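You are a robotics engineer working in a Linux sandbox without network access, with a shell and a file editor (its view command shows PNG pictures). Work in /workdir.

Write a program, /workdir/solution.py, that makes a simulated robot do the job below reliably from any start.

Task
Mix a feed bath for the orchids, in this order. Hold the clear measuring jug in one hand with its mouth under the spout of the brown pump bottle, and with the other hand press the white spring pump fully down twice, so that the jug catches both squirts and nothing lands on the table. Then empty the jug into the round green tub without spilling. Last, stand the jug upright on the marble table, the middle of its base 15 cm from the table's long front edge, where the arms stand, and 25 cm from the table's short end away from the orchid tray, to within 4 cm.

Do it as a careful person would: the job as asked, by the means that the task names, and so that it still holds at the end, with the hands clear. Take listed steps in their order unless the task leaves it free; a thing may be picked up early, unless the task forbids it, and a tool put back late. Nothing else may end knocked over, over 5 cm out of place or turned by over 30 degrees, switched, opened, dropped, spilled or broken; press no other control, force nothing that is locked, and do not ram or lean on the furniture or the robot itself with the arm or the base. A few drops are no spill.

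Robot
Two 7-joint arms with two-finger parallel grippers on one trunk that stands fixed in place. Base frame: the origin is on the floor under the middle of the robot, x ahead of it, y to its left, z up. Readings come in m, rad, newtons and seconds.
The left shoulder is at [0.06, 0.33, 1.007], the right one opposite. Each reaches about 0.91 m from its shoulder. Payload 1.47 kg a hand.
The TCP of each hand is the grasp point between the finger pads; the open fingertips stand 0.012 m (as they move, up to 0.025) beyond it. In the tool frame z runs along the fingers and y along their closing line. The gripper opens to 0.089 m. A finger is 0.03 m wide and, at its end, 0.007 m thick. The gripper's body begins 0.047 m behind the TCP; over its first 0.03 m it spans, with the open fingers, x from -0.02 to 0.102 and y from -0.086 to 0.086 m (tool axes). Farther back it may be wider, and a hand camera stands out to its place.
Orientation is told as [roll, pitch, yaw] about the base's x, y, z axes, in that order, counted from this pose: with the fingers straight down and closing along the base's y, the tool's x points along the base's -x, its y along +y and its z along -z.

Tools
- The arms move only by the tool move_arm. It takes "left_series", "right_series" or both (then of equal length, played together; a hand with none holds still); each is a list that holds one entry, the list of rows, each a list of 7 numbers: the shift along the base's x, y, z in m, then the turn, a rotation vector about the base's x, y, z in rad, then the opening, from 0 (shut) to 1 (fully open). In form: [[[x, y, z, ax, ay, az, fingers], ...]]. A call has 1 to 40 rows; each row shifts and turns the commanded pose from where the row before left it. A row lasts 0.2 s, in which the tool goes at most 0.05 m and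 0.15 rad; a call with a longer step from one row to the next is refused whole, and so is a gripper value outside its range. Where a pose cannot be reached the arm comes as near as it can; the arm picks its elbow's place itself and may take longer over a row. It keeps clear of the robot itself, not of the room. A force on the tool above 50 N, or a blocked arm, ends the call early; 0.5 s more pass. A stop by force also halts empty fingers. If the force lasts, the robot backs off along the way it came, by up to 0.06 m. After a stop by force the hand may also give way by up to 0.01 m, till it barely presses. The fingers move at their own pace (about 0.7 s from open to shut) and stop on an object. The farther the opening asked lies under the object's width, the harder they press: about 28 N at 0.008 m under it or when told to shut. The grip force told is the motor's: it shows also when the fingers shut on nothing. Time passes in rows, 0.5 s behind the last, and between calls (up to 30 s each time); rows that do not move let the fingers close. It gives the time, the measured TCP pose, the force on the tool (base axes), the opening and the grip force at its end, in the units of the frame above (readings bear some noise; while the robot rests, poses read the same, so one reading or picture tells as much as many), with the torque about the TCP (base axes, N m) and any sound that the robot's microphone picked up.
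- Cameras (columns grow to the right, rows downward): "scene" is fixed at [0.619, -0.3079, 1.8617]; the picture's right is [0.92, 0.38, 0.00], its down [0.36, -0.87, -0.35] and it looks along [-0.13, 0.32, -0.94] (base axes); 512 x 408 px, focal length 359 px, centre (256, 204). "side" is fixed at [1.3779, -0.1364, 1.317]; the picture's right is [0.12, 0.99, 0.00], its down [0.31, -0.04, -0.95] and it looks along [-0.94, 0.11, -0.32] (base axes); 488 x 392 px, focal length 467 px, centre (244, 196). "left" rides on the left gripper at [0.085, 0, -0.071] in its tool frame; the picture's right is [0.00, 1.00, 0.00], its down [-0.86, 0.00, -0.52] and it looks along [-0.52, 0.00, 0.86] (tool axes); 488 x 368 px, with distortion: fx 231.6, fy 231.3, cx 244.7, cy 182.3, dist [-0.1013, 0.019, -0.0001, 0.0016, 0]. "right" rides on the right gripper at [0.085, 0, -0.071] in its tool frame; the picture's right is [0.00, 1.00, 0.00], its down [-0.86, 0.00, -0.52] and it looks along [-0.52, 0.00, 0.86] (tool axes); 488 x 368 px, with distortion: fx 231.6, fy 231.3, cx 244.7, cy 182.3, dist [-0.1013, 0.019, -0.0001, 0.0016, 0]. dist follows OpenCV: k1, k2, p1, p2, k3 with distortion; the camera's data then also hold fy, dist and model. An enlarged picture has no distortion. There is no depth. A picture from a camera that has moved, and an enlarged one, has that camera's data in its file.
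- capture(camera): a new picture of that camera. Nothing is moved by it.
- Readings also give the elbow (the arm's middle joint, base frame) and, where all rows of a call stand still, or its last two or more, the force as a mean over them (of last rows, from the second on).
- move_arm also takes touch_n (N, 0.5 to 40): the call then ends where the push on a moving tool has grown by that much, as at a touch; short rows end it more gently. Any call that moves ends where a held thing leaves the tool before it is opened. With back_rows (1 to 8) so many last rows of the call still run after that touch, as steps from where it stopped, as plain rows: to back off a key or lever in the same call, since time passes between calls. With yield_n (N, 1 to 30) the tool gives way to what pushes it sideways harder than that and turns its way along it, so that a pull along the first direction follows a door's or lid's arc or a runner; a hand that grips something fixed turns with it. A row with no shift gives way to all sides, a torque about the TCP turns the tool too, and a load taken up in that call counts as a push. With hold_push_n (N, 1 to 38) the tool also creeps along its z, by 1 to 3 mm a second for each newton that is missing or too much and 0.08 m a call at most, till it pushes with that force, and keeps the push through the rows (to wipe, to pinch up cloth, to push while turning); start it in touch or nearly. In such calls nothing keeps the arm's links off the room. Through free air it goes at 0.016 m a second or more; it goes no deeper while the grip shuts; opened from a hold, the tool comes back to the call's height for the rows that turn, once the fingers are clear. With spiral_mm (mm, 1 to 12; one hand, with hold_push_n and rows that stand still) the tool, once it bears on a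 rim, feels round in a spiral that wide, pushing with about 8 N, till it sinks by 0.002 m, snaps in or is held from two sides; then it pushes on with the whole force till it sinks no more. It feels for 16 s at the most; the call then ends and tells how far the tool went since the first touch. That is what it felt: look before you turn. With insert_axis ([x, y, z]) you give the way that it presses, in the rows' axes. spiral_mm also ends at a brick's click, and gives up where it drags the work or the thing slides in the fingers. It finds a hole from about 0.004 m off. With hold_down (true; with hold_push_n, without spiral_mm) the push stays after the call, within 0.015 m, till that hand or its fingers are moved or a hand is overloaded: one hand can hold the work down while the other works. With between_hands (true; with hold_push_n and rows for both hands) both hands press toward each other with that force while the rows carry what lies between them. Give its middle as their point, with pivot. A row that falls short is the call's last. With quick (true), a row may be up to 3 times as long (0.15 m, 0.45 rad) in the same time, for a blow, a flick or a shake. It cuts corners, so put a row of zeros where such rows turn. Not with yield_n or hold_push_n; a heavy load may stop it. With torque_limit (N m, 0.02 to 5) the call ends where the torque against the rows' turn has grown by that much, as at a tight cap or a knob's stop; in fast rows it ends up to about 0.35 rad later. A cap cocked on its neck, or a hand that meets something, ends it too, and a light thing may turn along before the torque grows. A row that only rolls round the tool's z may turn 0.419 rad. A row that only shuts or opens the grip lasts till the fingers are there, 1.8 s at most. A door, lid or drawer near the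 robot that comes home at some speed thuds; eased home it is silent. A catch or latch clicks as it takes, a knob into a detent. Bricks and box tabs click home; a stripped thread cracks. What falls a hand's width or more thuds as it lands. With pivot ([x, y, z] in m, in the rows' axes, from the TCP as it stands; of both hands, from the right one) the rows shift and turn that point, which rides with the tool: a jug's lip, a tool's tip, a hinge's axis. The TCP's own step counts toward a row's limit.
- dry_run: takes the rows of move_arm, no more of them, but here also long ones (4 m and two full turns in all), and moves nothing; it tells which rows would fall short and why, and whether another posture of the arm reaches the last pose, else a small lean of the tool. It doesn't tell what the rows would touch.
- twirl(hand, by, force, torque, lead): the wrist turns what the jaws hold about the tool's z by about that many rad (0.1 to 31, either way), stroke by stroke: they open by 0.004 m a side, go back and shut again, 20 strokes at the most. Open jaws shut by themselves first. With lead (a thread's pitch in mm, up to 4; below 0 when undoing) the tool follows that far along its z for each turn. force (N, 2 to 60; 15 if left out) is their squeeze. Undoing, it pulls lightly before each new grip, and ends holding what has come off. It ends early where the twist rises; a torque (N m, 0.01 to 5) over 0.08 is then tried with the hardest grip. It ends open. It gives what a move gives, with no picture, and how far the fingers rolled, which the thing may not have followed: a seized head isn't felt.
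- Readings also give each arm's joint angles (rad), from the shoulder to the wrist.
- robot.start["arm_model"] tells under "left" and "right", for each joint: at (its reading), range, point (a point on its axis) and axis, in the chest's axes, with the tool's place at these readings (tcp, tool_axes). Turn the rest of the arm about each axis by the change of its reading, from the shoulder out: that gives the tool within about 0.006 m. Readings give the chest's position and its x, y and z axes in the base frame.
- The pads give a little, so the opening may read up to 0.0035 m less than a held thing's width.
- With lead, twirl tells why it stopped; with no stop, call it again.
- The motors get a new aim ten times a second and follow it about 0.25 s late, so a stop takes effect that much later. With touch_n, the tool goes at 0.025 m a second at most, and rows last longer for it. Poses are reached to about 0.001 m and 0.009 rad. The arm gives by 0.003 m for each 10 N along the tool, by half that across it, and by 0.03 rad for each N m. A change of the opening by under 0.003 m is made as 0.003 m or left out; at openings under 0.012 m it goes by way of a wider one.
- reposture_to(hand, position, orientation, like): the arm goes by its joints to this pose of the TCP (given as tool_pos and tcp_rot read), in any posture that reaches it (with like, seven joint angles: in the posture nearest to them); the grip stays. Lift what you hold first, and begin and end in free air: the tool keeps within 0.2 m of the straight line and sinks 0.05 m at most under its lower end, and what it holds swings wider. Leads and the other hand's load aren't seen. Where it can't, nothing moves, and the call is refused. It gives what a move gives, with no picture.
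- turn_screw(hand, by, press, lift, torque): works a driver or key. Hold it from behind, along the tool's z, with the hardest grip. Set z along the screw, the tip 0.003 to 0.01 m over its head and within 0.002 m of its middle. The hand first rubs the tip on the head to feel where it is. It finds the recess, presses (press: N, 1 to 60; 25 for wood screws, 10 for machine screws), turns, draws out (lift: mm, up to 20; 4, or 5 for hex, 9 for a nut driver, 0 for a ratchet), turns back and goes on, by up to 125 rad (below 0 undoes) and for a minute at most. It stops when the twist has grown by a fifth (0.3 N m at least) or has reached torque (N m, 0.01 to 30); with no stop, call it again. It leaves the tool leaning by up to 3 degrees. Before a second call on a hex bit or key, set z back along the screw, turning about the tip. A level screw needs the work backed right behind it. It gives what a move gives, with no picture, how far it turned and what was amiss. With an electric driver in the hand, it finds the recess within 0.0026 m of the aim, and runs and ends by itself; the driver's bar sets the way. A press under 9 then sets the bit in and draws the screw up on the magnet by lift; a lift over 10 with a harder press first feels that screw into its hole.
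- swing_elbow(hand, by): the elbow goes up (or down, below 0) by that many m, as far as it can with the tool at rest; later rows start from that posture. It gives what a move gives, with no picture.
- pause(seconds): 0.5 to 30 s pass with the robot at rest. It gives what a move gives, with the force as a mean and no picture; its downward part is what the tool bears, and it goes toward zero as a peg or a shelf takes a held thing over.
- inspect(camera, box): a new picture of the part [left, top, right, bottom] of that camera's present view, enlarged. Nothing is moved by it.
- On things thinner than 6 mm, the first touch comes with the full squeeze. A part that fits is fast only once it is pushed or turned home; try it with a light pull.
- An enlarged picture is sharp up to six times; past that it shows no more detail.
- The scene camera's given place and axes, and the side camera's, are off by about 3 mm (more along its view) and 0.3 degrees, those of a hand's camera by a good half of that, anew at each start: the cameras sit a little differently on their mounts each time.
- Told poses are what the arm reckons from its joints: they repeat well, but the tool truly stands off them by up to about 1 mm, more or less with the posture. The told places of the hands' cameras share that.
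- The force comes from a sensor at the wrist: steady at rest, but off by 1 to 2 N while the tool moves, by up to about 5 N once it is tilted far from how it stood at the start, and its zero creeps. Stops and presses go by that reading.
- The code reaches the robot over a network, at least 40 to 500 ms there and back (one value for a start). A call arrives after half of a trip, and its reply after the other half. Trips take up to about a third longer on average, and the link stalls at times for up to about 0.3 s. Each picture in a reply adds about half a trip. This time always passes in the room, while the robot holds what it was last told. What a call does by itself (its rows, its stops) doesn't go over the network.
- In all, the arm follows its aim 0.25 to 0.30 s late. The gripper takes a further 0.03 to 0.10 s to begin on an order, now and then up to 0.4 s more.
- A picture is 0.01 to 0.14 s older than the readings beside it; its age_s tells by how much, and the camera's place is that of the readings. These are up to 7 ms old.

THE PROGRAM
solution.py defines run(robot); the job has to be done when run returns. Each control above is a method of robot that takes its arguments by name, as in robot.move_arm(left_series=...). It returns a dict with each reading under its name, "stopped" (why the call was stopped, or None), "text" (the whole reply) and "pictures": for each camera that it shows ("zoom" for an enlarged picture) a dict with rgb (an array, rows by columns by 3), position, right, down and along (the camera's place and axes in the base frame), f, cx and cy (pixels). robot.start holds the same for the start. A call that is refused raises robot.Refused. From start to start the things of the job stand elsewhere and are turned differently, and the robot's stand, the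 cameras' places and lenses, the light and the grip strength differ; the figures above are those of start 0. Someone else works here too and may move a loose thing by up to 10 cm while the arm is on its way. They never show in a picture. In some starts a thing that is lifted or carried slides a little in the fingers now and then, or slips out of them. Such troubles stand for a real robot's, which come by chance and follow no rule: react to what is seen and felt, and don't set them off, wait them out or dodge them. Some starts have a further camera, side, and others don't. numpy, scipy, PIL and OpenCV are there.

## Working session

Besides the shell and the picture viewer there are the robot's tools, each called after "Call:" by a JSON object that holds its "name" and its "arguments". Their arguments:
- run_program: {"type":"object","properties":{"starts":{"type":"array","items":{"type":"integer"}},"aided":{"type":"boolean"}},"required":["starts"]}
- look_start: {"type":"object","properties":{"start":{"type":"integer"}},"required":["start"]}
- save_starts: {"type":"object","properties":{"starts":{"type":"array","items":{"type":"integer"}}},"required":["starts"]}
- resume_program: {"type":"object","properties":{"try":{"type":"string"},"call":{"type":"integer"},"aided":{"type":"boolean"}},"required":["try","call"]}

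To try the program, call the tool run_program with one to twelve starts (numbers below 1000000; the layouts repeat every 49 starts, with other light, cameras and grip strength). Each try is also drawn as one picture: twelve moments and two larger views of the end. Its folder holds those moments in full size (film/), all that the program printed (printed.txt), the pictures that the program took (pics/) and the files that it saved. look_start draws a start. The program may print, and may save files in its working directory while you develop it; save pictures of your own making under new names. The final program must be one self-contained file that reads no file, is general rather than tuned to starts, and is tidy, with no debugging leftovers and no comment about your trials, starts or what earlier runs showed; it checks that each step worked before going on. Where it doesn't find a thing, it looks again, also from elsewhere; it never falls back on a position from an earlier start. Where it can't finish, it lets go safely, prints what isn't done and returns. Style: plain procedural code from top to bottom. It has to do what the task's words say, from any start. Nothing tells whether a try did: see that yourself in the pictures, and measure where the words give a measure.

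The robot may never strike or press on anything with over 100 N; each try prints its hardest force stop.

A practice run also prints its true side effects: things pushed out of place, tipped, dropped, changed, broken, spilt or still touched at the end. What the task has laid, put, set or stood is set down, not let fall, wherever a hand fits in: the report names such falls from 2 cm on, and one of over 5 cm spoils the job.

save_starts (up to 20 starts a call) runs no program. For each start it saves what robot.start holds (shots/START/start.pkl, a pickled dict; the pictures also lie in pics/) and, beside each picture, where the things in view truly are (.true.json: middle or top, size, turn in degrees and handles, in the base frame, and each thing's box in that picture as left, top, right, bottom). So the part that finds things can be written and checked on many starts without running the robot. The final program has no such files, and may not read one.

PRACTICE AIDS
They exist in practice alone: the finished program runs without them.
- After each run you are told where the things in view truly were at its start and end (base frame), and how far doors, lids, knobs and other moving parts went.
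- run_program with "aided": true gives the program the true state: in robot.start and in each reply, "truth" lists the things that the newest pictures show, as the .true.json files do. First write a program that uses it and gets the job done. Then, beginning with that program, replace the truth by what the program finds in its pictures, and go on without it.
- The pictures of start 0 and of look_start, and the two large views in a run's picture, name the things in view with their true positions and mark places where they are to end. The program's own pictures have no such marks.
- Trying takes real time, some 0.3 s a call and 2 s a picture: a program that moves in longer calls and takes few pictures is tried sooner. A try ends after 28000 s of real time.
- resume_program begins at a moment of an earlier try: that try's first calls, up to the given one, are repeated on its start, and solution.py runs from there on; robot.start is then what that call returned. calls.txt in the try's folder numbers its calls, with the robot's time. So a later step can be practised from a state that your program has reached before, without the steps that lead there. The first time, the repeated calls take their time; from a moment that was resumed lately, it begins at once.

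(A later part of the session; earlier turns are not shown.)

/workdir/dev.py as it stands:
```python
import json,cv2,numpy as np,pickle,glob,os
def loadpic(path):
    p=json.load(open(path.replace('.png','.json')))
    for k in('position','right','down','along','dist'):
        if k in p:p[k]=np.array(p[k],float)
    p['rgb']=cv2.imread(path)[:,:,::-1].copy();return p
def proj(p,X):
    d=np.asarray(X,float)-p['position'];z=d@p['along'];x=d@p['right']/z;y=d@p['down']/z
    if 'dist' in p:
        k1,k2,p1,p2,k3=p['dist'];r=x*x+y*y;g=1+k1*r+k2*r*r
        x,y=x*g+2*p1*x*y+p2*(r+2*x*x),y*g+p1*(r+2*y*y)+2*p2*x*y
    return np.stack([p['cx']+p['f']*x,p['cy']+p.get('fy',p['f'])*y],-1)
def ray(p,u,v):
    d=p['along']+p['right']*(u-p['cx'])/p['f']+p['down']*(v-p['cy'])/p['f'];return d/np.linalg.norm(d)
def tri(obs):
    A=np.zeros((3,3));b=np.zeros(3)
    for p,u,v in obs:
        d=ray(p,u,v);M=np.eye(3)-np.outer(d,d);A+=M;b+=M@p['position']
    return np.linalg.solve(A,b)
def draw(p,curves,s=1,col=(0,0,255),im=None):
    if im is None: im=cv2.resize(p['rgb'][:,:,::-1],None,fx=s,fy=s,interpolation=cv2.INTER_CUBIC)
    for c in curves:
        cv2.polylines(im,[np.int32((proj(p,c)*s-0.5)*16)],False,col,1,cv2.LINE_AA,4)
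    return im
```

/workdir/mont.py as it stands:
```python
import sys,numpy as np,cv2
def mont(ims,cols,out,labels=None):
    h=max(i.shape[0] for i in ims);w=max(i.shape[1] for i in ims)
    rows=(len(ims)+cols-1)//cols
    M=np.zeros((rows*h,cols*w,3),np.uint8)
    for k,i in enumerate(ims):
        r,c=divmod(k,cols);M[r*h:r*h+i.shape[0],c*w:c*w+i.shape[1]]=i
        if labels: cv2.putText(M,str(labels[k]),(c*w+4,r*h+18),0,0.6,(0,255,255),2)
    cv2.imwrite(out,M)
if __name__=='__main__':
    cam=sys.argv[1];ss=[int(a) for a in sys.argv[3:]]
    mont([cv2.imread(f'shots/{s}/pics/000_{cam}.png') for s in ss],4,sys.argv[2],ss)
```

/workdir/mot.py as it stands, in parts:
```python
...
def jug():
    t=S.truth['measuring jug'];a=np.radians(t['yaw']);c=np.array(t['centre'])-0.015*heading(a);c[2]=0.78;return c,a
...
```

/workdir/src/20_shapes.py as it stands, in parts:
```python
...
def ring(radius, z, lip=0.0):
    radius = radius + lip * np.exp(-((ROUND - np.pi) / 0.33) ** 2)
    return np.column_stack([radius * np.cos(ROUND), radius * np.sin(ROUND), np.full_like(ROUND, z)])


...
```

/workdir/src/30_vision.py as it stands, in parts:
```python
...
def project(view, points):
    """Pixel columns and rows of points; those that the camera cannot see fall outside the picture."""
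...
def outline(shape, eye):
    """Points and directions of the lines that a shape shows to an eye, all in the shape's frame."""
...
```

```bash
cd /workdir; cat > src/10_geom.py <<'E'
"""Mixes a feed bath for the orchids.

The left hand holds the jug by its handle under the spout while the right hand presses the pump twice. Then the
left hand empties the jug into the tub and stands it at its place. Where the handle points the wrong way, a hand
first takes the jug by its rim and turns it. After any setback the hands let go, look anew and go on.
"""
from types import SimpleNamespace

import cv2
import numpy as np
from scipy.spatial.transform import Rotation, Slerp

# ---------------------------------------------------------------- geometry
# A frame is a 4 x 4 matrix. The frame of a thing has its origin in the middle of its base.
# The jug's x runs toward its handle, the bottle's x along its spout.
# A spot is x, y, yaw and lift (height above the table) of an upright thing.

UP = np.array([0.0, 0.0, 1.0])
FINGERS_DOWN = np.diag([-1.0, 1.0, -1.0])
TABLE_Z = 0.78
rad = np.radians
norm = np.linalg.norm


def turn(vector):
    return Rotation.from_rotvec(np.array(vector, float)).as_matrix()


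def frame(origin=(0, 0, 0), axes=np.eye(3)):
    result = np.eye(4)
    result[:3, :3], result[:3, 3] = axes, origin
    return result


def placed(pose, points):
    return np.asarray(points) @ pose[:3, :3].T + pose[:3, 3]


def inverse(pose):
    return np.linalg.inv(pose)


def shifted(pose, by):
    return frame(pose[:3, 3] + by, pose[:3, :3])


def backed(tools, distance):
    return tools @ frame((0, 0, -distance))


def apart(first, second):
    """Distance and angle between two frames."""
    change = inverse(first) @ second
    return norm(change[:3, 3]), Rotation.from_matrix(change[:3, :3]).magnitude()


def heading(angle):
    return np.array([np.cos(angle), np.sin(angle), 0.0])


def bearing(vectors):
    return np.arctan2(vectors[..., 1], vectors[..., 0])


def wrapped(angle):
    return (angle + np.pi) % (2 * np.pi) - np.pi


def standing(x, y, yaw=0.0, lift=0.0):
    """The frame of a spot, or the frames of arrays of them."""
    x, y, yaw, lift = np.broadcast_arrays(x, y, yaw, lift)
    cos, sin, zero = np.cos(yaw), np.sin(yaw), np.zeros(x.shape)
    entries = [cos, -sin, zero, x, sin, cos, zero, y, zero, zero, zero + 1, TABLE_Z + lift, zero, zero, zero, zero + 1]
    return np.stack(entries, axis=-1).reshape(x.shape + (4, 4))


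def spot_of(pose):
    return np.array([pose[0, 3], pose[1, 3], bearing(pose[:3, 0]), pose[2, 3] - TABLE_Z])


def pointing(azimuth, pitch):
    """Tool axes with the fingers along an azimuth, pitched below level, and the camera on top."""
    ahead = heading(azimuth)
    z = ahead * np.cos(pitch) - UP * np.sin(pitch)
    x = ahead * np.sin(pitch) + UP * np.cos(pitch)
    return np.column_stack([x, np.cross(z, x), z])


def unit(vectors):
    return vectors / (norm(vectors, axis=-1, keepdims=True) + 1e-12)


def dot(first, second):
    return np.sum(first * second, axis=-1)


def resampled(corners, step):
    """Evenly spaced points along a line through the corners."""
    corners = np.array(corners, float)
    along = np.r_[0, np.cumsum(norm(np.diff(corners, axis=0), axis=1))]
    stations = np.linspace(0, along[-1], max(2, int(along[-1] / step) + 1))
    return np.column_stack([np.interp(stations, along, column) for column in corners.T])


E
cat > src/40_plan.py <<'E'


# ---------------------------------------------------------------- planning
# A grip is the tool's frame within the jug's frame. A cost is infinite for what cannot be done.

class Setback(Exception):
    """A step did not work out."""


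SHOULDER = {"left": np.array([0.06, 0.33, 1.007]), "right": np.array([0.06, -0.33, 1.007])}
JOINT_SENSE = {"left": -1.0, "right": 1.0}
UPPER_ARM, FOREARM, HAND_LENGTH, WRIST_OFFSET = 0.298, 0.351, 0.247, 0.076
HOVER_Z, STAND_OFF, CARRY_LIFT, CATCH_LIFT = 1.10, 0.08, 0.018, 0.014
GOAL = np.array([0.15, 0.25, 0.0])

# Balls (x, y, z, radius) that cover the hand and the jug.
HAND_BALLS = np.array([(0, 0, -0.15, 0.05), (0, 0, -0.2, 0.05), (0, 0, -0.25, 0.055), (-0.04, 0, -0.1, 0.025)]
                      + [(x, side * y, z, radius) for side in (-1, 1) for x, y, z, radius in (
                          (0, 0.012, 0.006, 0.018), (0, 0.03, -0.025, 0.02), (0, 0.052, -0.05, 0.022),
                          (0, 0.025, -0.1, 0.042), (0.08, 0.02, -0.075, 0.028))])
JUG_BALLS = np.vstack([np.insert(JUG_BODY["skins"][0][::5, :-1:4].reshape(-1, 3), 3, 0.002, axis=1),
                       np.insert(ring(JUG_RADIUS, JUG_HEIGHT - 0.002, 0.012)[:-1:2], 3, 0.002, axis=1),
                       [(x, 0, z, 0.011) for x, z in resampled(HANDLE_PATH, 0.022)]])

# The pads lie on the flat faces of the handle, one finger between the handle and the wall.
HANDLE_GRIP = backed(frame((0.0965, 0, 0.088), turn((0, rad(3), 0)) @ pointing(rad(90), rad(30))), 0.011)
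# The pads lie on the wall, one finger inside; the hand may lean along the wall.
RIM_GRIPS = np.array([frame(axes=turn(rad(where) * UP)) @ frame((0.057, 0, JUG_HEIGHT - 0.014), turn((0, rad(3.7), 0)))
                      @ frame(axes=pointing(rad(facing), rad(90 - lean)))
                      for where in (-135, -105, -75, -50, 50, 75, 105, 135)
                      for facing in (-90, 90) for lean in (-12, 0, 12, 24)])

# While pouring: tilt in degrees, distance of the lip short of the tub's middle, height of the lip.
POUR = np.array([(0, 0.115, 0.165), (20, 0.09, 0.175), (45, 0.045, 0.175), (60, 0.035, 0.16), (70, 0.03, 0.15),
                 (80, 0.03, 0.14), (90, 0.025, 0.13), (108, 0.02, 0.125)])


def wrist_of(hand, tools):
    """From the shoulder to the wrist with the elbow up, and the way from the wrist to the tool's axis."""
    reach = tools[..., :3, 3] - HAND_LENGTH * tools[..., :3, 2] - SHOULDER[hand]
    offset = unit(np.cross(tools[..., :3, 2], np.cross(UP, reach)))
    return reach - WRIST_OFFSET * offset, offset


def posture(hand, tools):
    """Rough joint angles with the elbow up."""
    x, z = tools[..., :3, 0], tools[..., :3, 2]
    reach, offset = wrist_of(hand, tools)
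    span, ahead = norm(reach, axis=-1), unit(reach * (1, 1, 0))
    rise = np.arcsin(reach[..., 2] / span)
    at_shoulder, at_wrist = (np.arccos(np.clip((near ** 2 + span ** 2 - far ** 2) / (2 * near * span), -1, 1))
                             for near, far in ((UPPER_ARM, FOREARM), (FOREARM, UPPER_ARM)))
    upper, fore = rise + at_shoulder + rad(10.2), rise - at_wrist - rad(12.8)
    bend = np.arccos(np.clip(dot(z, ahead) * np.cos(fore) + z[..., 2] * np.sin(fore), -1, 1))
    bend *= np.sign(fore - np.arctan2(z[..., 2], dot(z, ahead)))
    roll = np.arctan2(dot(np.cross(offset, x), z), dot(offset, x))
    sense = JOINT_SENSE[hand]
    return np.stack([sense * bearing(reach), np.pi / 2 - upper, 0 * span, upper - fore, 0 * span, bend, sense * roll], -1)


def balls_at(frames, balls):
    centres = balls[:, :3] @ np.swapaxes(frames[..., :3, :3], -1, -2) + frames[..., None, :3, 3]
    return centres, balls[:, 3]


def room_for(job, centres, radii):
    """The least gap between a set of balls and the tub or the bottle, which count as upright cylinders."""
    cylinders = [(job.tub, 0, 0, TUB_HEIGHT, TUB_RADIUS), (job.bottle, 0, 0, 0.122, 0.045),
                 (job.bottle, 0, 0, 0.138, 0.034), (job.bottle, 0, 0, PUMP_TOP, 0.018),
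                 (job.bottle, SPOUT_LENGTH, NOZZLE[2], 0.202, 0.007)]
    cylinders += [(job.bottle, along, 0.19, 0.202, 0.009) for along in (0.03, 0.05, 0.07)]
    heights, room = centres[..., 2] - TABLE_Z, np.inf
    for thing, along, bottom, top, radius in cylinders:
        x, y, _ = placed(thing, (along, 0, 0))
        beside = np.hypot(centres[..., 0] - x, centres[..., 1] - y) - radius
        beyond = np.maximum(bottom - heights, heights - top)
        gap = np.hypot(np.maximum(beside, 0), np.maximum(beyond, 0)) + np.minimum(np.maximum(beside, beyond), 0)
        room = np.minimum(room, (gap - radii).min(axis=-1))
    return room


def cost_of(*loads):
    """A load is 0 or less with room to spare and 1 at the limit."""
    loads = np.maximum(np.broadcast_arrays(*loads), 0)
    return np.where(loads.max(axis=0) < 1, (loads ** 2).sum(axis=0), np.inf)


def arm_cost(job, hand, tools):
    """How near tool frames bring the arm to its limits and the hand to the things on the table."""
    reach, joints = wrist_of(hand, tools)[0], posture(hand, tools)
    span, sideways = norm(reach, axis=-1), np.abs(dot(tools[..., :3, 2], unit(np.cross(UP, reach))))
    room = np.minimum(room_for(job, *balls_at(tools, HAND_BALLS)),
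                      room_for(job, (SHOULDER[hand] + reach)[..., None, :], 0.06))
    return cost_of((0.04 - room) / 0.032, (span - 0.57) / 0.065, (0.29 - span) / 0.07, (sideways - 0.3) / 0.55,
                   (-joints[..., 5] - 1.2) / 0.45, (np.abs(joints[..., 6]) - 2.0) / 0.75)


def jug_cost(job, jugs, least_room=0.004):
    """How near frames of the jug bring it to other things and to the edge of the table's free front strip."""
    room = room_for(job, *balls_at(jugs, JUG_BALLS))
    depth = placed(inverse(job.table), jugs[..., :3, 3])[..., 0]
    astray = np.maximum(np.maximum(0.06 - depth, depth - 0.24), 0)
    return cost_of((0.03 - room) / (0.03 - least_room)) + 6 * astray


def hover_over(hand, tools):
    """Frames in the free air above tool frames, drawn toward the shoulder where the arm would not reach."""
    high = tools.copy()
    high[..., 2, 3] = np.maximum(high[..., 2, 3], HOVER_Z)
    reach = wrist_of(hand, high)[0]
    excess = norm(reach[..., :2], axis=-1) - np.sqrt(np.maximum(0.59 ** 2 - reach[..., 2] ** 2, 0.1))
    high[..., :3, 3] -= np.maximum(excess, 0)[..., None] * unit(reach * (1, 1, 0))
    return high


def access_cost(job, hand, tools):
    """The cost of the way between the free air and tool frames at the jug."""
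    ready = backed(tools, STAND_OFF)
    hover = hover_over(hand, ready)
    way = [ready + share * (end - ready) for end in (tools, hover) for share in (0, 0.25, 0.5, 0.75, 1)]
    return arm_cost(job, hand, np.array(way)).max(axis=0)


def table_spots(job, depths, stations):
    return placed(job.table, [(depth, station, 0) for depth in depths for station in stations])[:, :2]


def plan_route(job, hand, grip, start, end):
    """The cost and the frames of the best way for the held jug between two spots: low over the table,
    straight or round a corner, and over the top of things only where nothing else will do."""
    start, end = np.array(start), np.array(end)
    joint_change = posture(hand, standing(*end) @ grip) - posture(hand, standing(*start) @ grip)
    free_turn = JOINT_SENSE[hand] * (joint_change[0] - joint_change[6])
    end[2] = start[2] + free_turn + wrapped(end[2] - start[2] - free_turn)
    routes = [(start, (2 * start + end) / 3, (start + 2 * end) / 3, end)]
    routes += [(start, start + (0, 0, 0, rise), end + (0, 0, 0, rise), end) for rise in (0.12, 0.22)]
    for x, y in table_spots(job, np.arange(-0.06, 0.25, 0.05), np.arange(0.15, 0.86, 0.07)):
        for yaw in np.linspace(start[2], end[2], 3):
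            via = np.array([x, y, yaw, CARRY_LIFT])
            routes.append((start, via, (via + end) / 2, end))
    routes = np.array(routes)
    spots = np.concatenate([np.linspace(routes[:, leg], routes[:, leg + 1], 12, axis=1) for leg in range(3)], axis=1)
    jugs = standing(*np.moveaxis(spots, -1, 0))
    least_room = min(0.004, room_for(job, *balls_at(standing(*start), JUG_BALLS)) - 0.003)
    costs = arm_cost(job, hand, jugs @ grip) + jug_cost(job, jugs, least_room)
    length = norm(np.diff(routes, axis=1)[..., [0, 1, 3]], axis=2).sum(axis=1)
    costs = costs.max(axis=1) + costs.mean(axis=1) + 2 * length + 20 * (routes[..., 3].max(axis=1) - CARRY_LIFT)
    return costs.min(), jugs[np.argmin(costs)]


def cheapest(options, costs, purpose):
    if not np.isfinite(np.min(costs)):
        raise Setback(f"there is no room or reach to {purpose}")
    return options[np.argmin(costs)]


def handle_spots(places, lift):
    """Spots at the places, with the handle turned in each way that may suit the left hand."""
    return np.array([(x, y, bearing(np.array([x, y, 0]) - SHOULDER["left"]) + yaw, lift)
                     for x, y in places for yaw in rad(np.arange(-140, -59, 10))])


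def plan_catch(job, grip):
    """The spot at which the jug's mouth is best placed under the nozzle."""
    nozzle = placed(job.bottle, NOZZLE)
    places = placed(job.bottle, [NOZZLE + (x, y, 0) for x in np.arange(0.016, 0.037, 0.004)
                                 for y in np.arange(-0.036, 0.037, 0.004)])
    spots = handle_spots(places[:, :2], CATCH_LIFT)
    jugs = standing(*spots.T)
    costs = (arm_cost(job, "left", jugs @ grip) + jug_cost(job, jugs)
             + 2 * cost_of((norm(spots[:, :2] - nozzle[:2], axis=1) - 0.018) / 0.027))
    return cheapest(spots, costs, "hold the jug under the spout")


def pouring(job, yaw, tilts):
    """Frames of the jug at tilts (in degrees) over the tub, with its handle toward a yaw."""
    jugs = []
    for tilt in tilts:
        short, height = (np.interp(tilt, POUR[:, 0], POUR[:, column]) for column in (1, 2))
        axes = turn(yaw * UP) @ turn((0, -rad(tilt), 0))
        jugs.append(frame(job.tub[:3, 3] + short * heading(yaw) + height * UP - axes @ JUG_LIP, axes))
    return np.array(jugs)


def plan_pour(job, grip):
    """The spot beside the tub from which the jug is best tilted."""
    yaws = bearing(job.tub[:3, 3] - SHOULDER["left"]) + rad(np.arange(-150, -39, 5))
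    jugs = np.array([pouring(job, yaw, np.linspace(0, POUR[-1, 0], 19)) for yaw in yaws])
    costs = (arm_cost(job, "left", jugs @ grip) + jug_cost(job, jugs)).max(axis=1)
    return spot_of(cheapest(jugs[:, 0], costs, "pour into the tub"))


def plan_goal(job, grip):
    spots = handle_spots([placed(job.table, GOAL)[:2]], CARRY_LIFT)
    costs = access_cost(job, "left", standing(*spots[:, :3].T) @ grip) + jug_cost(job, standing(*spots.T))
    return cheapest(spots, costs, "stand the jug at its place")


def next_spot(job, grip):
    return (plan_catch if job.strokes < 2 else plan_goal if job.emptied else plan_pour)(job, grip)


def handle_cost(job):
    """The cost of taking the jug by its handle as it stands, and of carrying it on from there."""
    start = spot_of(job.jug) + (0, 0, 0, CARRY_LIFT)
    onward = plan_route(job, "left", HANDLE_GRIP, start, next_spot(job, HANDLE_GRIP))[0]
    return access_cost(job, "left", job.jug @ HANDLE_GRIP) if np.isfinite(onward) else np.inf


def plan_turn(job):
    """A hand, a rim grip and a spot by which the jug comes to stand with its handle toward the left hand."""
    start = spot_of(job.jug) + (0, 0, 0, CARRY_LIFT)
    spots = handle_spots(table_spots(job, np.arange(0.08, 0.21, 0.03), np.arange(0.2, 0.75, 0.04)), CARRY_LIFT)
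    jugs = standing(*spots[:, :3].T)
    spot_costs = (3 * access_cost(job, "left", jugs @ HANDLE_GRIP) + 2 * jug_cost(job, jugs)
                  + norm(spots[:, :2] - start[:2], axis=1) + norm(spots[:, :2] - next_spot(job, HANDLE_GRIP)[:2], axis=1))
    options = []
    for hand in SHOULDER:
        lean = np.arccos(-RIM_GRIPS[:, 2, 2])
        grip_costs = access_cost(job, hand, job.jug @ RIM_GRIPS) + 3 * lean ** 2
        good = np.argsort(spot_costs)[:60]
        for grip, grip_cost in zip(RIM_GRIPS, grip_costs):
            if np.isfinite(grip_cost):
                costs = grip_cost + spot_costs[good] + access_cost(job, hand, jugs[good] @ grip)
                options.append((costs.min(), hand, grip, spots[good[np.argmin(costs)]]))
    options = sorted(options, key=lambda option: option[0])[:6]
    costs = [cost + plan_route(job, hand, grip, start, spot)[0] for cost, hand, grip, spot in options]
    return cheapest(options, costs + [np.inf], "turn the jug")[1:]


def plan_parking(job, hand, grip, start):
    """The nearest spot at which the held jug can be stood and let go."""
    places = np.vstack([start[:2], table_spots(job, np.arange(0.08, 0.21, 0.03), np.arange(0.15, 1.05, 0.04))])
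    spots = np.array([(x, y, start[2] + yaw, CARRY_LIFT) for x, y in places for yaw in (0, -0.3, 0.3)])
    jugs = standing(*spots[:, :3].T)
    costs = access_cost(job, hand, jugs @ grip) + jug_cost(job, jugs) + 8 * norm(spots[:, :2] - start[:2], axis=1)
    costs[placed(inverse(job.table), jugs[:, :3, 3])[:, 0] < JUG_FOOT + 0.01] = np.inf
    return cheapest(spots, costs, "put the jug down")
E
cat > tv.py <<'E'
import glob,json,sys,time,os,pickle
exec(''.join(open(f).read() for f in sorted(glob.glob('src/[1-9]*.py'))))
from dev import loadpic
from mont import mont
np.set_printoptions(precision=3,suppress=True,linewidth=190)
def overlay(view,items,s=2):
    im=cv2.resize(view['rgb'][:,:,::-1],None,fx=s,fy=s,interpolation=cv2.INTER_CUBIC)
    for shape,pose in items:
        pts,_=outline(shape,placed(inverse(pose),view['position']))
        u,v=project(view,placed(pose,pts))
        for a,b in zip(u,v):
            if abs(a)<2000 and abs(b)<2000: cv2.circle(im,(int(((a+.5)*s-.5)*16),int(((b+.5)*s-.5)*16)),14,(0,0,255),-1,cv2.LINE_AA,4)
    return im
def truth_poses(T):
    o={}
    if 'measuring jug' in T:
        t=T['measuring jug'];a=rad(t['yaw']);c=np.array(t['centre'])-0.015*heading(a);o['jug']=standing(c[0],c[1],a)
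    if 'soaking tub' in T: o['tub']=standing(*T['soaking tub']['centre'][:2])
    if 'feed pump' in T: o['bottle']=standing(*T['feed pump']['handles'][0][:2],np.pi)
    if 'marble table front strip' in T:
        m=T['marble table front strip']['top'];o['corner']=standing(m[0]-0.135,m[1]-0.65)
    return o
def shot(s,cams):
    T={}
    for f in glob.glob(f'shots/{s}/pics/*.true.json'):
        for t in json.load(open(f))['things']: T[t['name']]=t
    return [loadpic(f'shots/{s}/pics/000_{c}.png') for c in cams if os.path.exists(f'shots/{s}/pics/000_{c}.png')],truth_poses(T)
def surv(d,cams):
    return [loadpic(sorted(glob.glob(f'{d}/pics/*{c}.png'))[-1]) for c in cams],truth_poses(json.load(open(d+'/truth.json')))
E
cat > t3.py <<'E'
exec(open('tv.py').read())
def layout(s):
    T=shot(s,())[1]
    return SimpleNamespace(jug=T['jug'],tub=T['tub'],bottle=T['bottle'],table=T['corner'],strokes=0,emptied=False)
def fs(s): return f'({s[0]:.3f},{s[1]:.3f},{np.degrees(wrapped(s[2])):.0f})'
def plan_all(job):
    out='';G=HANDLE_GRIP
    hc=handle_cost(job);out+=f'J{fs(spot_of(job.jug))} h={hc:.2f} '
    s=spot_of(job.jug)+(0,0,0,CARRY_LIFT)
    if hc>0.7:
        hand,grip,spot=plan_turn(job);c,w=plan_route(job,hand,grip,s,spot)
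        out+=f'TURN {hand[0]} at{np.degrees(bearing(grip[:3,3])):.0f} lean{np.degrees(np.arccos(-grip[2,2])):.0f} a={access_cost(job,hand,job.jug@grip):.2f} ->{fs(spot)} r={c:.1f} z={w[:,2,3].max()-.78:.2f} '
        job.jug=standing(*spot[:3]);out+=f'h={handle_cost(job):.2f} ';s=spot
    for name,f in(('catch',plan_catch),('pour',plan_pour),('goal',plan_goal)):
        e=f(job,G);c,w=plan_route(job,'left',G,s,e);s=e
        out+=f'{name}{fs(e)} r={c:.1f} '
        if w[:,2,3].max()>0.81: out+='HIGH '
        if name=='catch': out+=f'off={norm(e[:2]-placed(job.bottle,NOZZLE)[:2])*1e3:.0f} gap={room_for(job,*balls_at(standing(*e),JUG_BALLS))*1e3:.0f} '
    return out
if __name__=='__main__':
  for s in range(49):
    t=time.time();job=layout(s)
    try: o=plan_all(job)
    except Setback as e: o='FAIL '+str(e)
    print(s,o,f'{time.time()-t:.1f}s')
E
python t3.py
```

```text
0 J(0.729,-0.021,179) h=inf TURN r at-50 lean24 a=0.09 ->(0.680,-0.010,-139) r=0.2 z=0.02 h=0.00 catch(0.616,-0.154,-121) r=1.0 off=28 gap=12 pour(0.642,0.089,-86) r=1.2 goal(0.630,-0.360,-170) r=1.6  2.8s
1 J(0.536,-0.023,-74) h=inf TURN l at-105 lean4 a=0.00 ->(0.540,-0.040,-128) r=0.1 z=0.02 h=0.00 catch(0.566,-0.096,-150) r=0.8 off=28 gap=12 pour(0.577,0.055,-90) r=1.2 goal(0.580,-0.310,-161) r=1.6  2.8s
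2 FAIL there is no room or reach to pour into the tub 2.4s
3 J(0.668,-0.255,-22) h=inf TURN r at-50 lean13 a=0.08 ->(0.630,-0.240,-135) r=0.1 z=0.02 h=0.00 catch(0.566,-0.096,-150) r=1.0 off=28 gap=12 pour(0.605,0.095,-85) r=1.1 goal(0.580,-0.310,-161) r=1.5  2.7s
4 J(0.522,-0.228,-120) h=0.31 catch(0.566,-0.050,-147) r=0.9 off=28 gap=12 pour(0.563,0.040,-96) r=0.9 goal(0.580,-0.260,-159) r=1.2  0.9s
5 J(0.526,-0.259,-46) h=inf TURN r at-135 lean4 a=0.00 ->(0.520,-0.230,-161) r=0.1 z=0.02 h=0.00 catch(0.516,-0.046,-150) r=1.0 off=28 gap=12 pour(0.619,0.221,-68) r=1.6 goal(0.530,-0.260,-161) r=1.9  3.0s
6 J(0.452,-0.143,-43) h=inf TURN l at-105 lean4 a=0.09 ->(0.460,-0.150,-140) r=0.0 z=0.02 h=0.00 catch(0.516,-0.046,-150) r=0.8 off=28 gap=12 pour(0.639,0.289,-44) r=2.2 goal(0.530,-0.260,-161) r=2.5  3.1s
7 J(0.557,-0.249,-38) h=inf TURN r at-50 lean4 a=0.00 ->(0.570,-0.200,-136) r=0.1 z=0.02 h=0.00 catch(0.566,-0.096,-150) r=0.9 off=28 gap=12 pour(0.530,-0.051,-106) r=0.8 goal(0.580,-0.310,-161) r=1.1  3.0s
8 J(0.510,-0.232,176) h=0.59 catch(0.566,-0.154,-144) r=0.8 off=28 gap=12 pour(0.515,-0.115,-112) r=0.8 goal(0.580,-0.360,-163) r=0.9  1.0s
9 J(0.494,-0.133,40) h=inf TURN r at135 lean4 a=0.06 ->(0.510,-0.190,-159) r=0.2 z=0.02 h=0.00 catch(0.566,-0.050,-147) r=0.8 off=28 gap=12 pour(0.637,0.190,-76) r=1.3 goal(0.580,-0.260,-159) r=1.6  3.1s
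10 J(0.558,-0.107,-92) h=0.86 TURN r at-75 lean4 a=0.00 ->(0.560,-0.120,-132) r=0.1 z=0.02 h=0.00 catch(0.616,-0.100,-148) r=0.7 off=28 gap=12 pour(0.730,0.244,-76) r=1.4 goal(0.630,-0.310,-158) r=1.6  2.9s
11 J(0.606,0.077,-41) h=inf TURN l at-105 lean4 a=0.09 ->(0.600,0.040,-118) r=0.1 z=0.02 h=0.00 catch(0.566,-0.096,-150) r=0.9 off=28 gap=12 pour(0.636,0.238,-71) r=1.4 goal(0.580,-0.310,-161) r=1.8  3.1s
12 J(0.449,-0.085,-95) h=0.97 TURN l at-105 lean4 a=0.00 ->(0.460,-0.130,-139) r=0.1 z=0.02 h=0.00 catch(0.516,-0.150,-146) r=0.7 off=28 gap=12 pour(0.457,-0.044,-99) r=1.2 goal(0.530,-0.360,-166) r=1.5  3.1s
13 J(0.544,-0.254,33) h=inf TURN r at135 lean4 a=0.00 ->(0.560,-0.240,-159) r=0.0 z=0.02 h=0.00 catch(0.624,-0.116,-118) r=1.4 off=26 gap=4 pour(0.497,-0.141,-111) r=1.6 goal(0.630,-0.310,-158) r=1.2  3.0s
14 J(0.530,0.090,-152) h=inf TURN l at-105 lean4 a=0.00 ->(0.540,-0.050,-128) r=0.3 z=0.02 h=0.00 catch(0.566,-0.154,-144) r=0.8 off=28 gap=12 pour(0.597,0.160,-74) r=1.5 goal(0.580,-0.360,-163) r=1.9  3.0s
15 J(0.537,-0.105,117) h=inf TURN r at75 lean4 a=0.00 ->(0.540,-0.110,-153) r=0.2 z=0.02 h=0.00 catch(0.566,-0.050,-147) r=0.8 off=28 gap=12 pour(0.546,0.092,-86) r=1.1 goal(0.580,-0.260,-159) r=1.5  3.0s
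16 J(0.511,-0.118,68) h=inf TURN r at135 lean4 a=0.00 ->(0.510,-0.240,-162) r=0.3 z=0.02 h=0.00 catch(0.566,-0.096,-150) r=0.9 off=28 gap=12 pour(0.563,0.007,-100) r=0.9 goal(0.580,-0.310,-161) r=1.2  2.9s
17 J(0.455,-0.079,-73) h=inf TURN l at-105 lean4 a=0.00 ->(0.460,-0.120,-138) r=0.1 z=0.02 h=0.00 catch(0.516,-0.104,-144) r=0.7 off=28 gap=12 pour(0.620,0.164,-56) r=2.2 goal(0.530,-0.310,-164) r=2.5  2.8s
18 J(0.536,-0.143,-83) h=inf TURN r at-105 lean4 a=0.00 ->(0.560,-0.130,-133) r=0.1 z=0.02 h=0.00 catch(0.616,-0.154,-121) r=0.7 off=28 gap=12 pour(0.597,0.080,-87) r=1.2 goal(0.630,-0.360,-170) r=1.6  2.6s
19 J(0.531,-0.246,125) h=inf TURN r at135 lean4 a=0.00 ->(0.510,-0.240,-152) r=0.0 z=0.02 h=0.00 catch(0.566,-0.096,-150) r=0.9 off=28 gap=12 pour(0.643,0.256,-69) r=1.4 goal(0.580,-0.310,-161) r=1.8  2.6s
20 J(0.522,-0.120,75) h=inf TURN r at105 lean4 a=0.01 ->(0.540,-0.200,-158) r=0.3 z=0.02 h=0.00 catch(0.566,-0.096,-150) r=0.8 off=28 gap=12 pour(0.610,0.198,-70) r=1.5 goal(0.580,-0.310,-161) r=1.9  2.7s
21 J(0.591,-0.250,-42) h=inf TURN r at-50 lean4 a=0.00 ->(0.590,-0.240,-137) r=0.0 z=0.02 h=0.00 catch(0.616,-0.100,-148) r=0.9 off=28 gap=12 pour(0.618,0.114,-83) r=1.1 goal(0.630,-0.310,-158) r=1.5  2.7s
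22 J(0.664,-0.303,7) h=inf TURN r at-50 lean13 a=0.09 ->(0.570,-0.250,-139) r=0.2 z=0.02 h=0.00 catch(0.566,-0.154,-144) r=0.8 off=28 gap=12 pour(0.568,0.013,-94) r=1.1 goal(0.580,-0.360,-163) r=1.4  2.6s
23 J(0.515,-0.186,128) h=inf TURN r at105 lean4 a=0.00 ->(0.510,-0.200,-160) r=0.0 z=0.02 h=0.00 catch(0.566,-0.096,-150) r=0.8 off=28 gap=12 pour(0.532,-0.051,-116) r=0.8 goal(0.580,-0.310,-161) r=0.9  2.7s
24 FAIL there is no room or reach to pour into the tub 2.3s
25 J(0.503,0.097,-86) h=0.91 TURN l at-75 lean4 a=0.00 ->(0.540,-0.030,-127) r=0.5 z=0.02 h=0.00 catch(0.566,-0.050,-147) r=0.7 off=28 gap=12 pour(0.617,0.220,-72) r=1.3 goal(0.580,-0.260,-159) r=1.7  2.9s
26 J(0.497,-0.101,106) h=inf TURN r at105 lean4 a=0.00 ->(0.510,-0.150,-157) r=0.1 z=0.02 h=0.00 catch(0.566,-0.050,-147) r=0.8 off=28 gap=12 pour(0.560,0.028,-93) r=1.0 goal(0.580,-0.260,-159) r=1.3  2.8s
27 J(0.474,-0.249,-154) h=0.00 catch(0.516,-0.150,-146) r=0.8 off=28 gap=12 pour(0.484,-0.109,-118) r=0.8 goal(0.530,-0.360,-166) r=1.0  0.9s
28 J(0.524,-0.123,174) h=0.93 TURN r at-75 lean4 a=0.00 ->(0.540,-0.130,-134) r=0.4 z=0.02 h=0.00 catch(0.566,-0.154,-144) r=0.7 off=28 gap=12 pour(0.585,0.061,-89) r=1.1 goal(0.580,-0.360,-163) r=1.5  2.7s
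29 J(0.506,-0.145,18) h=inf TURN r at135 lean4 a=0.00 ->(0.510,-0.200,-150) r=0.8 z=0.02 h=0.00 catch(0.566,-0.096,-150) r=0.8 off=28 gap=12 pour(0.631,0.226,-72) r=1.4 goal(0.580,-0.310,-161) r=1.8  2.9s
30 J(0.508,-0.249,17) h=inf TURN r at-50 lean4 a=0.00 ->(0.510,-0.240,-142) r=0.0 z=0.02 h=0.00 catch(0.566,-0.096,-150) r=0.9 off=28 gap=12 pour(0.631,0.157,-57) r=1.8 goal(0.580,-0.310,-161) r=2.2  3.0s
31 J(0.558,-0.301,-156) h=0.00 catch(0.566,-0.154,-144) r=0.9 off=28 gap=12 pour(0.667,0.204,-75) r=1.4 goal(0.580,-0.360,-163) r=1.8  0.9s
32 J(0.561,0.063,-6) h=inf TURN l at-105 lean4 a=0.09 ->(0.590,0.040,-119) r=0.1 z=0.02 h=0.00 catch(0.616,-0.100,-148) r=0.9 off=28 gap=12 pour(0.676,0.244,-71) r=1.4 goal(0.630,-0.310,-158) r=1.7  3.0s
33 J(0.515,-0.250,124) h=inf TURN r at-75 lean4 a=0.00 ->(0.510,-0.230,-151) r=0.0 z=0.02 h=0.00 catch(0.566,-0.050,-147) r=0.9 off=28 gap=12 pour(0.657,0.267,-68) r=1.4 goal(0.580,-0.260,-159) r=1.7  3.0s
34 FAIL there is no room or reach to pour into the tub 2.5s
35 J(0.563,-0.004,-134) h=0.14 catch(0.616,-0.050,-124) r=0.7 off=28 gap=12 pour(0.694,0.271,-69) r=1.3 goal(0.630,-0.260,-156) r=1.7  0.9s
36 J(0.557,-0.215,-161) h=0.01 catch(0.516,-0.046,-150) r=1.0 off=28 gap=12 pour(0.509,0.014,-100) r=1.2 goal(0.530,-0.260,-161) r=1.4  0.9s
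37 J(0.568,-0.073,152) h=inf TURN r at75 lean4 a=0.00 ->(0.560,-0.110,-151) r=0.2 z=0.02 h=0.00 catch(0.616,-0.050,-124) r=0.8 off=28 gap=12 pour(0.611,0.079,-92) r=0.9 goal(0.630,-0.260,-156) r=1.2  2.9s
38 J(0.539,-0.207,80) h=inf TURN r at105 lean4 a=0.00 ->(0.540,-0.190,-157) r=0.0 z=0.02 h=0.00 catch(0.566,-0.050,-147) r=0.8 off=28 gap=12 pour(0.685,0.328,-63) r=1.5 goal(0.580,-0.260,-159) r=1.9  3.4s
39 J(0.586,0.021,-179) h=inf TURN l at-50 lean4 a=0.00 ->(0.560,0.000,-123) r=0.1 z=0.02 h=0.01 catch(0.616,-0.100,-148) r=0.8 off=28 gap=12 pour(0.634,0.118,-83) r=1.1 goal(0.630,-0.310,-158) r=1.5  3.2s
40 J(0.586,-0.202,-155) h=0.00 catch(0.616,-0.050,-124) r=0.9 off=28 gap=12 pour(0.640,0.114,-88) r=1.2 goal(0.630,-0.260,-156) r=1.6  1.0s
41 J(0.556,-0.348,-81) h=inf TURN r at-135 lean4 a=0.00 ->(0.550,-0.330,-163) r=0.0 z=0.02 h=0.00 catch(0.516,-0.150,-146) r=1.0 off=28 gap=12 pour(0.490,-0.033,-97) r=1.2 goal(0.530,-0.360,-166) r=1.5  3.2s
42 J(0.640,-0.228,-170) h=0.30 catch(0.616,-0.050,-124) r=1.0 off=28 gap=12 pour(0.625,0.112,-88) r=1.0 goal(0.630,-0.260,-156) r=1.3  1.1s
43 J(0.566,-0.195,13) h=inf TURN r at-50 lean4 a=0.09 ->(0.590,-0.150,-132) r=0.1 z=0.02 h=0.00 catch(0.616,-0.050,-124) r=0.8 off=28 gap=12 pour(0.679,0.325,-63) r=1.4 goal(0.630,-0.260,-156) r=1.8  3.1s
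44 J(0.579,-0.332,-83) h=inf TURN r at-105 lean4 a=0.00 ->(0.570,-0.280,-150) r=0.1 z=0.02 h=0.00 catch(0.566,-0.096,-150) r=1.0 off=28 gap=12 pour(0.530,-0.004,-92) r=1.1 goal(0.580,-0.310,-161) r=1.4  3.1s
45 J(0.530,-0.213,-4) h=inf TURN r at-75 lean4 a=0.00 ->(0.590,-0.250,-128) r=0.2 z=0.02 h=0.04 catch(0.616,-0.154,-121) r=0.8 off=28 gap=12 pour(0.578,-0.057,-100) r=1.0 goal(0.630,-0.360,-170) r=1.2  2.9s
46 J(0.524,-0.131,151) h=inf TURN r at50 lean4 a=0.00 ->(0.510,-0.120,-155) r=0.3 z=0.02 h=0.00 catch(0.566,-0.096,-150) r=0.8 off=28 gap=12 pour(0.603,0.162,-74) r=1.4 goal(0.580,-0.310,-161) r=1.8  2.9s
47 J(0.571,-0.200,-159) h=0.01 catch(0.566,-0.050,-147) r=0.9 off=28 gap=12 pour(0.671,0.286,-67) r=1.4 goal(0.580,-0.260,-159) r=1.8  0.9s
48 J(0.459,-0.265,-20) h=inf TURN r at-135 lean4 a=0.00 ->(0.460,-0.240,-145) r=0.1 z=0.02 h=0.00 catch(0.516,-0.104,-144) r=0.8 off=28 gap=12 pour(0.476,-0.058,-104) r=1.0 goal(0.530,-0.310,-164) r=1.3  2.9s
```

```bash
cd /workdir; cat > t4.py <<'E'
exec(open('t3.py').read().split("if __name__")[0])
for s in (34,2,24,35):
    job=layout(s);print(s,spot_of(job.tub))
    for dy in range(-150,-39,10):
        yaw=bearing(job.tub[:3,3]-SHOULDER['left'])+rad(dy)
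        tl=[0,20,45,70,90,108];T=pouring(job,yaw,tl)@HANDLE_GRIP
        reach=wrist_of('left',T)[0];q=posture('left',T)
        print(dy,round(np.degrees(yaw)),'span',norm(reach,axis=-1),'side',dot(T[:,:3,2],unit(np.cross(UP,reach))),'bend',q[:,5],'roll',q[-1,6].round(2),'x',T[0,0,3].round(3))
E
python t4.py | sed 's/  */ /g'
```

```text
34 [0.466 0.245 0. 0. ]
-150 -162 span [0.034 0.127 0.26 0.359 0.431 0.494] side [ 0.85 -0.842 -0.842 -0.843 -0.846 -0.849] bend [ 2.035 1.751 1.762 1.898 2.004 -2.084] roll -1.55 x 0.194
-140 -152 span [0.054 0.051 0.201 0.314 0.393 0.46 ] side [-0.455 -0.842 -0.917 -0.923 -0.919 -0.911] bend [-1.238 1.683 1.561 1.751 1.876 -1.967] roll -1.64 x 0.212
-130 -142 span [0.08 0.062 0.14 0.248 0.353 0.429] side [ 0.227 -0.455 -0.911 -0.974 -0.973 -0.959] bend [-1.217 0.474 1.222 1.567 1.738 -1.85 ] roll -1.8 x 0.238
-120 -132 span [0.127 0.102 0.134 0.181 0.276 0.409] side [ 0.469 -0.007 -0.757 -0.971 -0.999 -0.987] bend [-1.09 -0.535 -0.867 1.329 1.58 -1.73 ] roll -2.28 x 0.27
-110 -122 span [0.182 0.15 0.146 0.179 0.242 0.358] side [ 0.594 0.273 -0.457 -0.88 -0.98 -0.988] bend [-1.007 -0.692 -0.622 -1.161 -1.476 -1.645] roll 2.76 x 0.309
-100 -112 span [0.238 0.202 0.17 0.176 0.216 0.286] side [ 0.676 0.449 -0.119 -0.67 -0.888 -0.945] bend [-0.954 -0.754 -0.555 -0.998 -1.389 -1.608] roll 2.19 x 0.352
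-90 -102 span [0.294 0.255 0.203 0.181 0.194 0.237] side [ 0.737 0.571 0.168 -0.358 -0.691 -0.834] bend [-0.928 -0.785 -0.612 -0.88 -1.301 -1.583] roll 2.0 x 0.399
-80 -92 span [0.347 0.306 0.24 0.196 0.185 0.203] side [ 0.783 0.661 0.386 -0.018 -0.378 -0.616] bend [-0.929 -0.813 -0.691 -0.851 -1.231 -1.567] roll 1.9 x 0.447
-70 -82 span [0.397 0.354 0.28 0.221 0.19 0.184] side [ 0.817 0.73 0.548 0.28 -0.004 -0.269] bend [-0.958 -0.85 -0.764 -0.89 -1.204 -1.557] roll 1.84 x 0.497
-60 -72 span [0.445 0.4 0.319 0.252 0.208 0.185] side [0.842 0.784 0.67 0.511 0.339 0.149] bend [ 1.013 -0.903 -0.834 -0.952 -1.222 -1.553] roll 1.78 x 0.545
-50 -62 span [0.49 0.442 0.357 0.286 0.237 0.204] side [0.858 0.823 0.761 0.68 0.599 0.511] bend [ 1.09 0.972 -0.906 -1.019 -1.261 -1.554] roll 1.72 x 0.591
-40 -52 span [0.533 0.481 0.392 0.32 0.271 0.237] side [0.866 0.852 0.829 0.801 0.777 0.754] bend [ 1.189 1.057 -0.984 -1.088 -1.308 -1.561] roll 1.65 x 0.633
2 [0.503 0.297 0. 0. ]
-150 -154 span [0.021 0.129 0.273 0.379 0.454 0.519] side [-0.866 -0.865 -0.864 -0.864 -0.864 -0.865] bend [ 1.632 1.563 1.689 1.863 1.984 -2.067] roll -1.57 x 0.244
-140 -144 span [0.063 0.072 0.211 0.331 0.416 0.486] side [-0.53 -0.827 -0.924 -0.938 -0.934 -0.925] bend [-1.155 1.103 1.469 1.706 1.847 -1.943] roll -1.67 x 0.268
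-130 -134 span [0.097 0.088 0.162 0.256 0.374 0.457] side [ 0.054 -0.508 -0.902 -0.978 -0.983 -0.969] bend [-1.188 -0.615 1.152 1.51 1.702 -1.819] roll -1.88 x 0.299
-120 -124 span [0.145 0.125 0.161 0.21 0.253 0.439] side [ 0.357 -0.108 -0.752 -0.963 -1. -0.99 ] bend [-1.078 -0.627 -0.879 -1.301 -1.54 -1.697] roll -2.56 x 0.336
-110 -114 span [0.2 0.172 0.173 0.208 0.27 0.371] side [ 0.522 0.185 -0.481 -0.864 -0.969 -0.981] bend [-0.99 -0.698 -0.684 -1.154 -1.453 -1.624] roll 2.53 x 0.378
-100 -104 span [0.257 0.223 0.196 0.205 0.243 0.307] side [ 0.628 0.382 -0.169 -0.661 -0.866 -0.926] bend [-0.931 -0.734 -0.605 -1.011 -1.368 -1.583] roll 2.13 x 0.424
-90 -94 span [0.314 0.276 0.228 0.209 0.223 0.262] side [ 0.704 0.522 0.111 -0.372 -0.668 -0.802] bend [-0.902 -0.755 -0.622 -0.905 -1.288 -1.554] roll 1.97 x 0.472
-80 -84 span [0.368 0.327 0.264 0.224 0.214 0.23 ] side [ 0.761 0.626 0.335 -0.053 -0.373 -0.58 ] bend [-0.903 -0.78 -0.674 -0.866 -1.225 -1.537] roll 1.89 x 0.522
-70 -74 span [0.419 0.377 0.304 0.248 0.219 0.213] side [ 0.803 0.705 0.507 0.236 -0.026 -0.253] bend [-0.935 -0.82 -0.736 -0.883 -1.197 -1.526] roll 1.83 x 0.571
-60 -64 span [0.468 0.423 0.344 0.278 0.236 0.214] side [0.834 0.766 0.639 0.469 0.299 0.129] bend [ 0.995 -0.877 -0.803 -0.93 -1.205 -1.522] roll 1.78 x 0.617
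-50 -54 span [0.514 0.467 0.382 0.312 0.263 0.231] side [0.854 0.812 0.739 0.646 0.558 0.471] bend [ 1.081 0.952 -0.876 -0.99 -1.235 -1.522] roll 1.73 x 0.66
-40 -44 span [0.557 0.507 0.418 0.346 0.297 0.262] side [0.864 0.845 0.813 0.776 0.744 0.716] bend [ 1.19 1.045 -0.958 -1.057 -1.277 -1.53 ] roll 1.66 x 0.699
24 [0.496 0.399 0. 0. ]
-150 -141 span [0.02 0.128 0.272 0.377 0.452 0.517] side [-0.866 -0.863 -0.863 -0.863 -0.863 -0.863] bend [ 1.715 1.58 1.695 1.866 1.985 -2.069] roll -1.57 x 0.27
-140 -131 span [0.061 0.069 0.209 0.329 0.414 0.483] side [-0.525 -0.829 -0.924 -0.937 -0.933 -0.924] bend [-1.159 1.129 1.477 1.71 1.849 -1.946] roll -1.66 x 0.303
-130 -121 span [0.095 0.086 0.16 0.255 0.372 0.454] side [ 0.068 -0.504 -0.903 -0.978 -0.982 -0.968] bend [-1.192 -0.602 1.157 1.515 1.705 -1.822] roll -1.87 x 0.342
-120 -111 span [0.143 0.123 0.158 0.207 0.247 0.436] side [ 0.367 -0.1 -0.753 -0.964 -1. -0.99 ] bend [-1.08 -0.62 -0.878 -1.303 1.542 -1.7 ] roll -2.53 x 0.386
-110 -101 span [0.198 0.17 0.171 0.205 0.267 0.37 ] side [ 0.528 0.192 -0.479 -0.865 -0.97 -0.982] bend [-0.992 -0.698 -0.679 -1.154 -1.456 -1.626] roll 2.55 x 0.433
-100 -91 span [0.255 0.221 0.194 0.202 0.241 0.305] side [ 0.633 0.388 -0.164 -0.662 -0.868 -0.928] bend [-0.934 -0.736 -0.601 -1.011 -1.37 -1.585] roll 2.13 x 0.482
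-90 -81 span [0.312 0.274 0.225 0.206 0.22 0.259] side [ 0.707 0.527 0.116 -0.371 -0.67 -0.805] bend [-0.904 -0.758 -0.621 -0.904 -1.289 -1.557] roll 1.98 x 0.531
-80 -71 span [0.366 0.325 0.262 0.221 0.211 0.227] side [ 0.763 0.629 0.339 -0.05 -0.373 -0.583] bend [-0.906 -0.784 -0.676 -0.865 -1.226 -1.54 ] roll 1.89 x 0.579
-70 -61 span [0.417 0.375 0.302 0.246 0.216 0.21 ] side [ 0.805 0.708 0.511 0.24 -0.025 -0.254] bend [-0.937 -0.823 -0.739 -0.884 -1.198 -1.529] roll 1.83 x 0.625
-60 -51 span [0.466 0.421 0.341 0.276 0.233 0.211] side [0.835 0.768 0.642 0.473 0.303 0.131] bend [ 0.997 -0.879 -0.806 -0.932 -1.207 -1.525] roll 1.78 x 0.667
-50 -41 span [0.511 0.464 0.38 0.309 0.261 0.228] side [0.854 0.813 0.741 0.649 0.562 0.474] bend [ 1.082 0.954 -0.879 -0.993 -1.237 -1.525] roll 1.73 x 0.703
-40 -31 span [0.555 0.504 0.416 0.344 0.295 0.26 ] side [0.865 0.846 0.815 0.778 0.747 0.719] bend [ 1.19 1.046 -0.961 -1.06 -1.28 -1.533] roll 1.66 x 0.733
35 [0.626 0.444 0. 0. ]
-150 -139 span [0.157 0.213 0.356 0.478 0.567 0.64 ] side [-0.82 -0.876 -0.91 -0.92 -0.919 -0.913] bend [-1.002 1.141 1.496 1.771 1.928 -1.988] roll -1.64 x 0.408
-140 -129 span [0.172 0.201 0.303 0.415 0.525 0.61 ] side [-0.605 -0.795 -0.927 -0.97 -0.973 -0.962] bend [-1.017 -0.932 1.266 1.578 1.759 -1.844] roll -1.82 x 0.442
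-130 -119 span [0.202 0.216 0.286 0.351 0.453 0.593] side [-0.279 -0.594 -0.874 -0.978 -0.999 -0.989] bend [-0.992 -0.803 -1.065 1.376 1.588 -1.697] roll -2.38 x 0.482
-120 -109 span [0.245 0.245 0.289 0.346 0.423 0.538] side [ 0.028 -0.325 -0.74 -0.932 -0.986 -0.986] bend [-0.921 -0.713 -0.898 -1.231 -1.458 -1.586] roll 2.68 x 0.527
-110 -99 span [0.298 0.284 0.3 0.34 0.397 0.469] side [ 0.265 -0.06 -0.535 -0.82 -0.923 -0.945] bend [-0.84 -0.652 -0.752 -1.097 -1.349 -1.508] roll 2.18 x 0.574
-100 -89 span [0.355 0.332 0.32 0.337 0.372 0.42 ] side [ 0.439 0.166 -0.291 -0.64 -0.799 -0.855] bend [-0.778 -0.613 -0.641 -0.973 -1.253 -1.444] roll 2.02 x 0.623
-90 -79 span [0.414 0.383 0.348 0.34 0.355 0.384] side [ 0.568 0.348 -0.045 -0.405 -0.609 -0.704] bend [-0.751 -0.6 -0.576 -0.872 -1.172 -1.397] roll 1.93 x 0.672
-80 -69 span [0.472 0.436 0.383 0.353 0.347 0.358] side [ 0.666 0.492 0.179 -0.144 -0.361 -0.488] bend [-0.769 -0.62 -0.56 -0.804 -1.11 -1.364] roll 1.87 x 0.72
-70 -59 span [0.527 0.487 0.421 0.374 0.351 0.345] side [ 0.739 0.606 0.37 0.112 -0.082 -0.215] bend [-0.831 -0.677 -0.587 -0.778 -1.072 -1.345] roll 1.83 x 0.765
-60 -49 span [0.579 0.537 0.461 0.402 0.365 0.345] side [0.792 0.695 0.527 0.341 0.194 0.084] bend [ 0.939 -0.768 -0.65 -0.79 -1.061 -1.337] roll 1.79 x 0.806
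-50 -39 span [0.628 0.583 0.501 0.434 0.389 0.359] side [0.83 0.764 0.654 0.533 0.439 0.367] bend [ 1.098 0.892 -0.74 -0.835 -1.076 -1.341] roll 1.75 x 0.841
-40 -29 span [0.673 0.626 0.539 0.468 0.42 0.385] side [0.854 0.814 0.752 0.686 0.637 0.602] bend [ 1.307 1.053 -0.852 -0.906 -1.114 -1.358] roll 1.7 x 0.87
```

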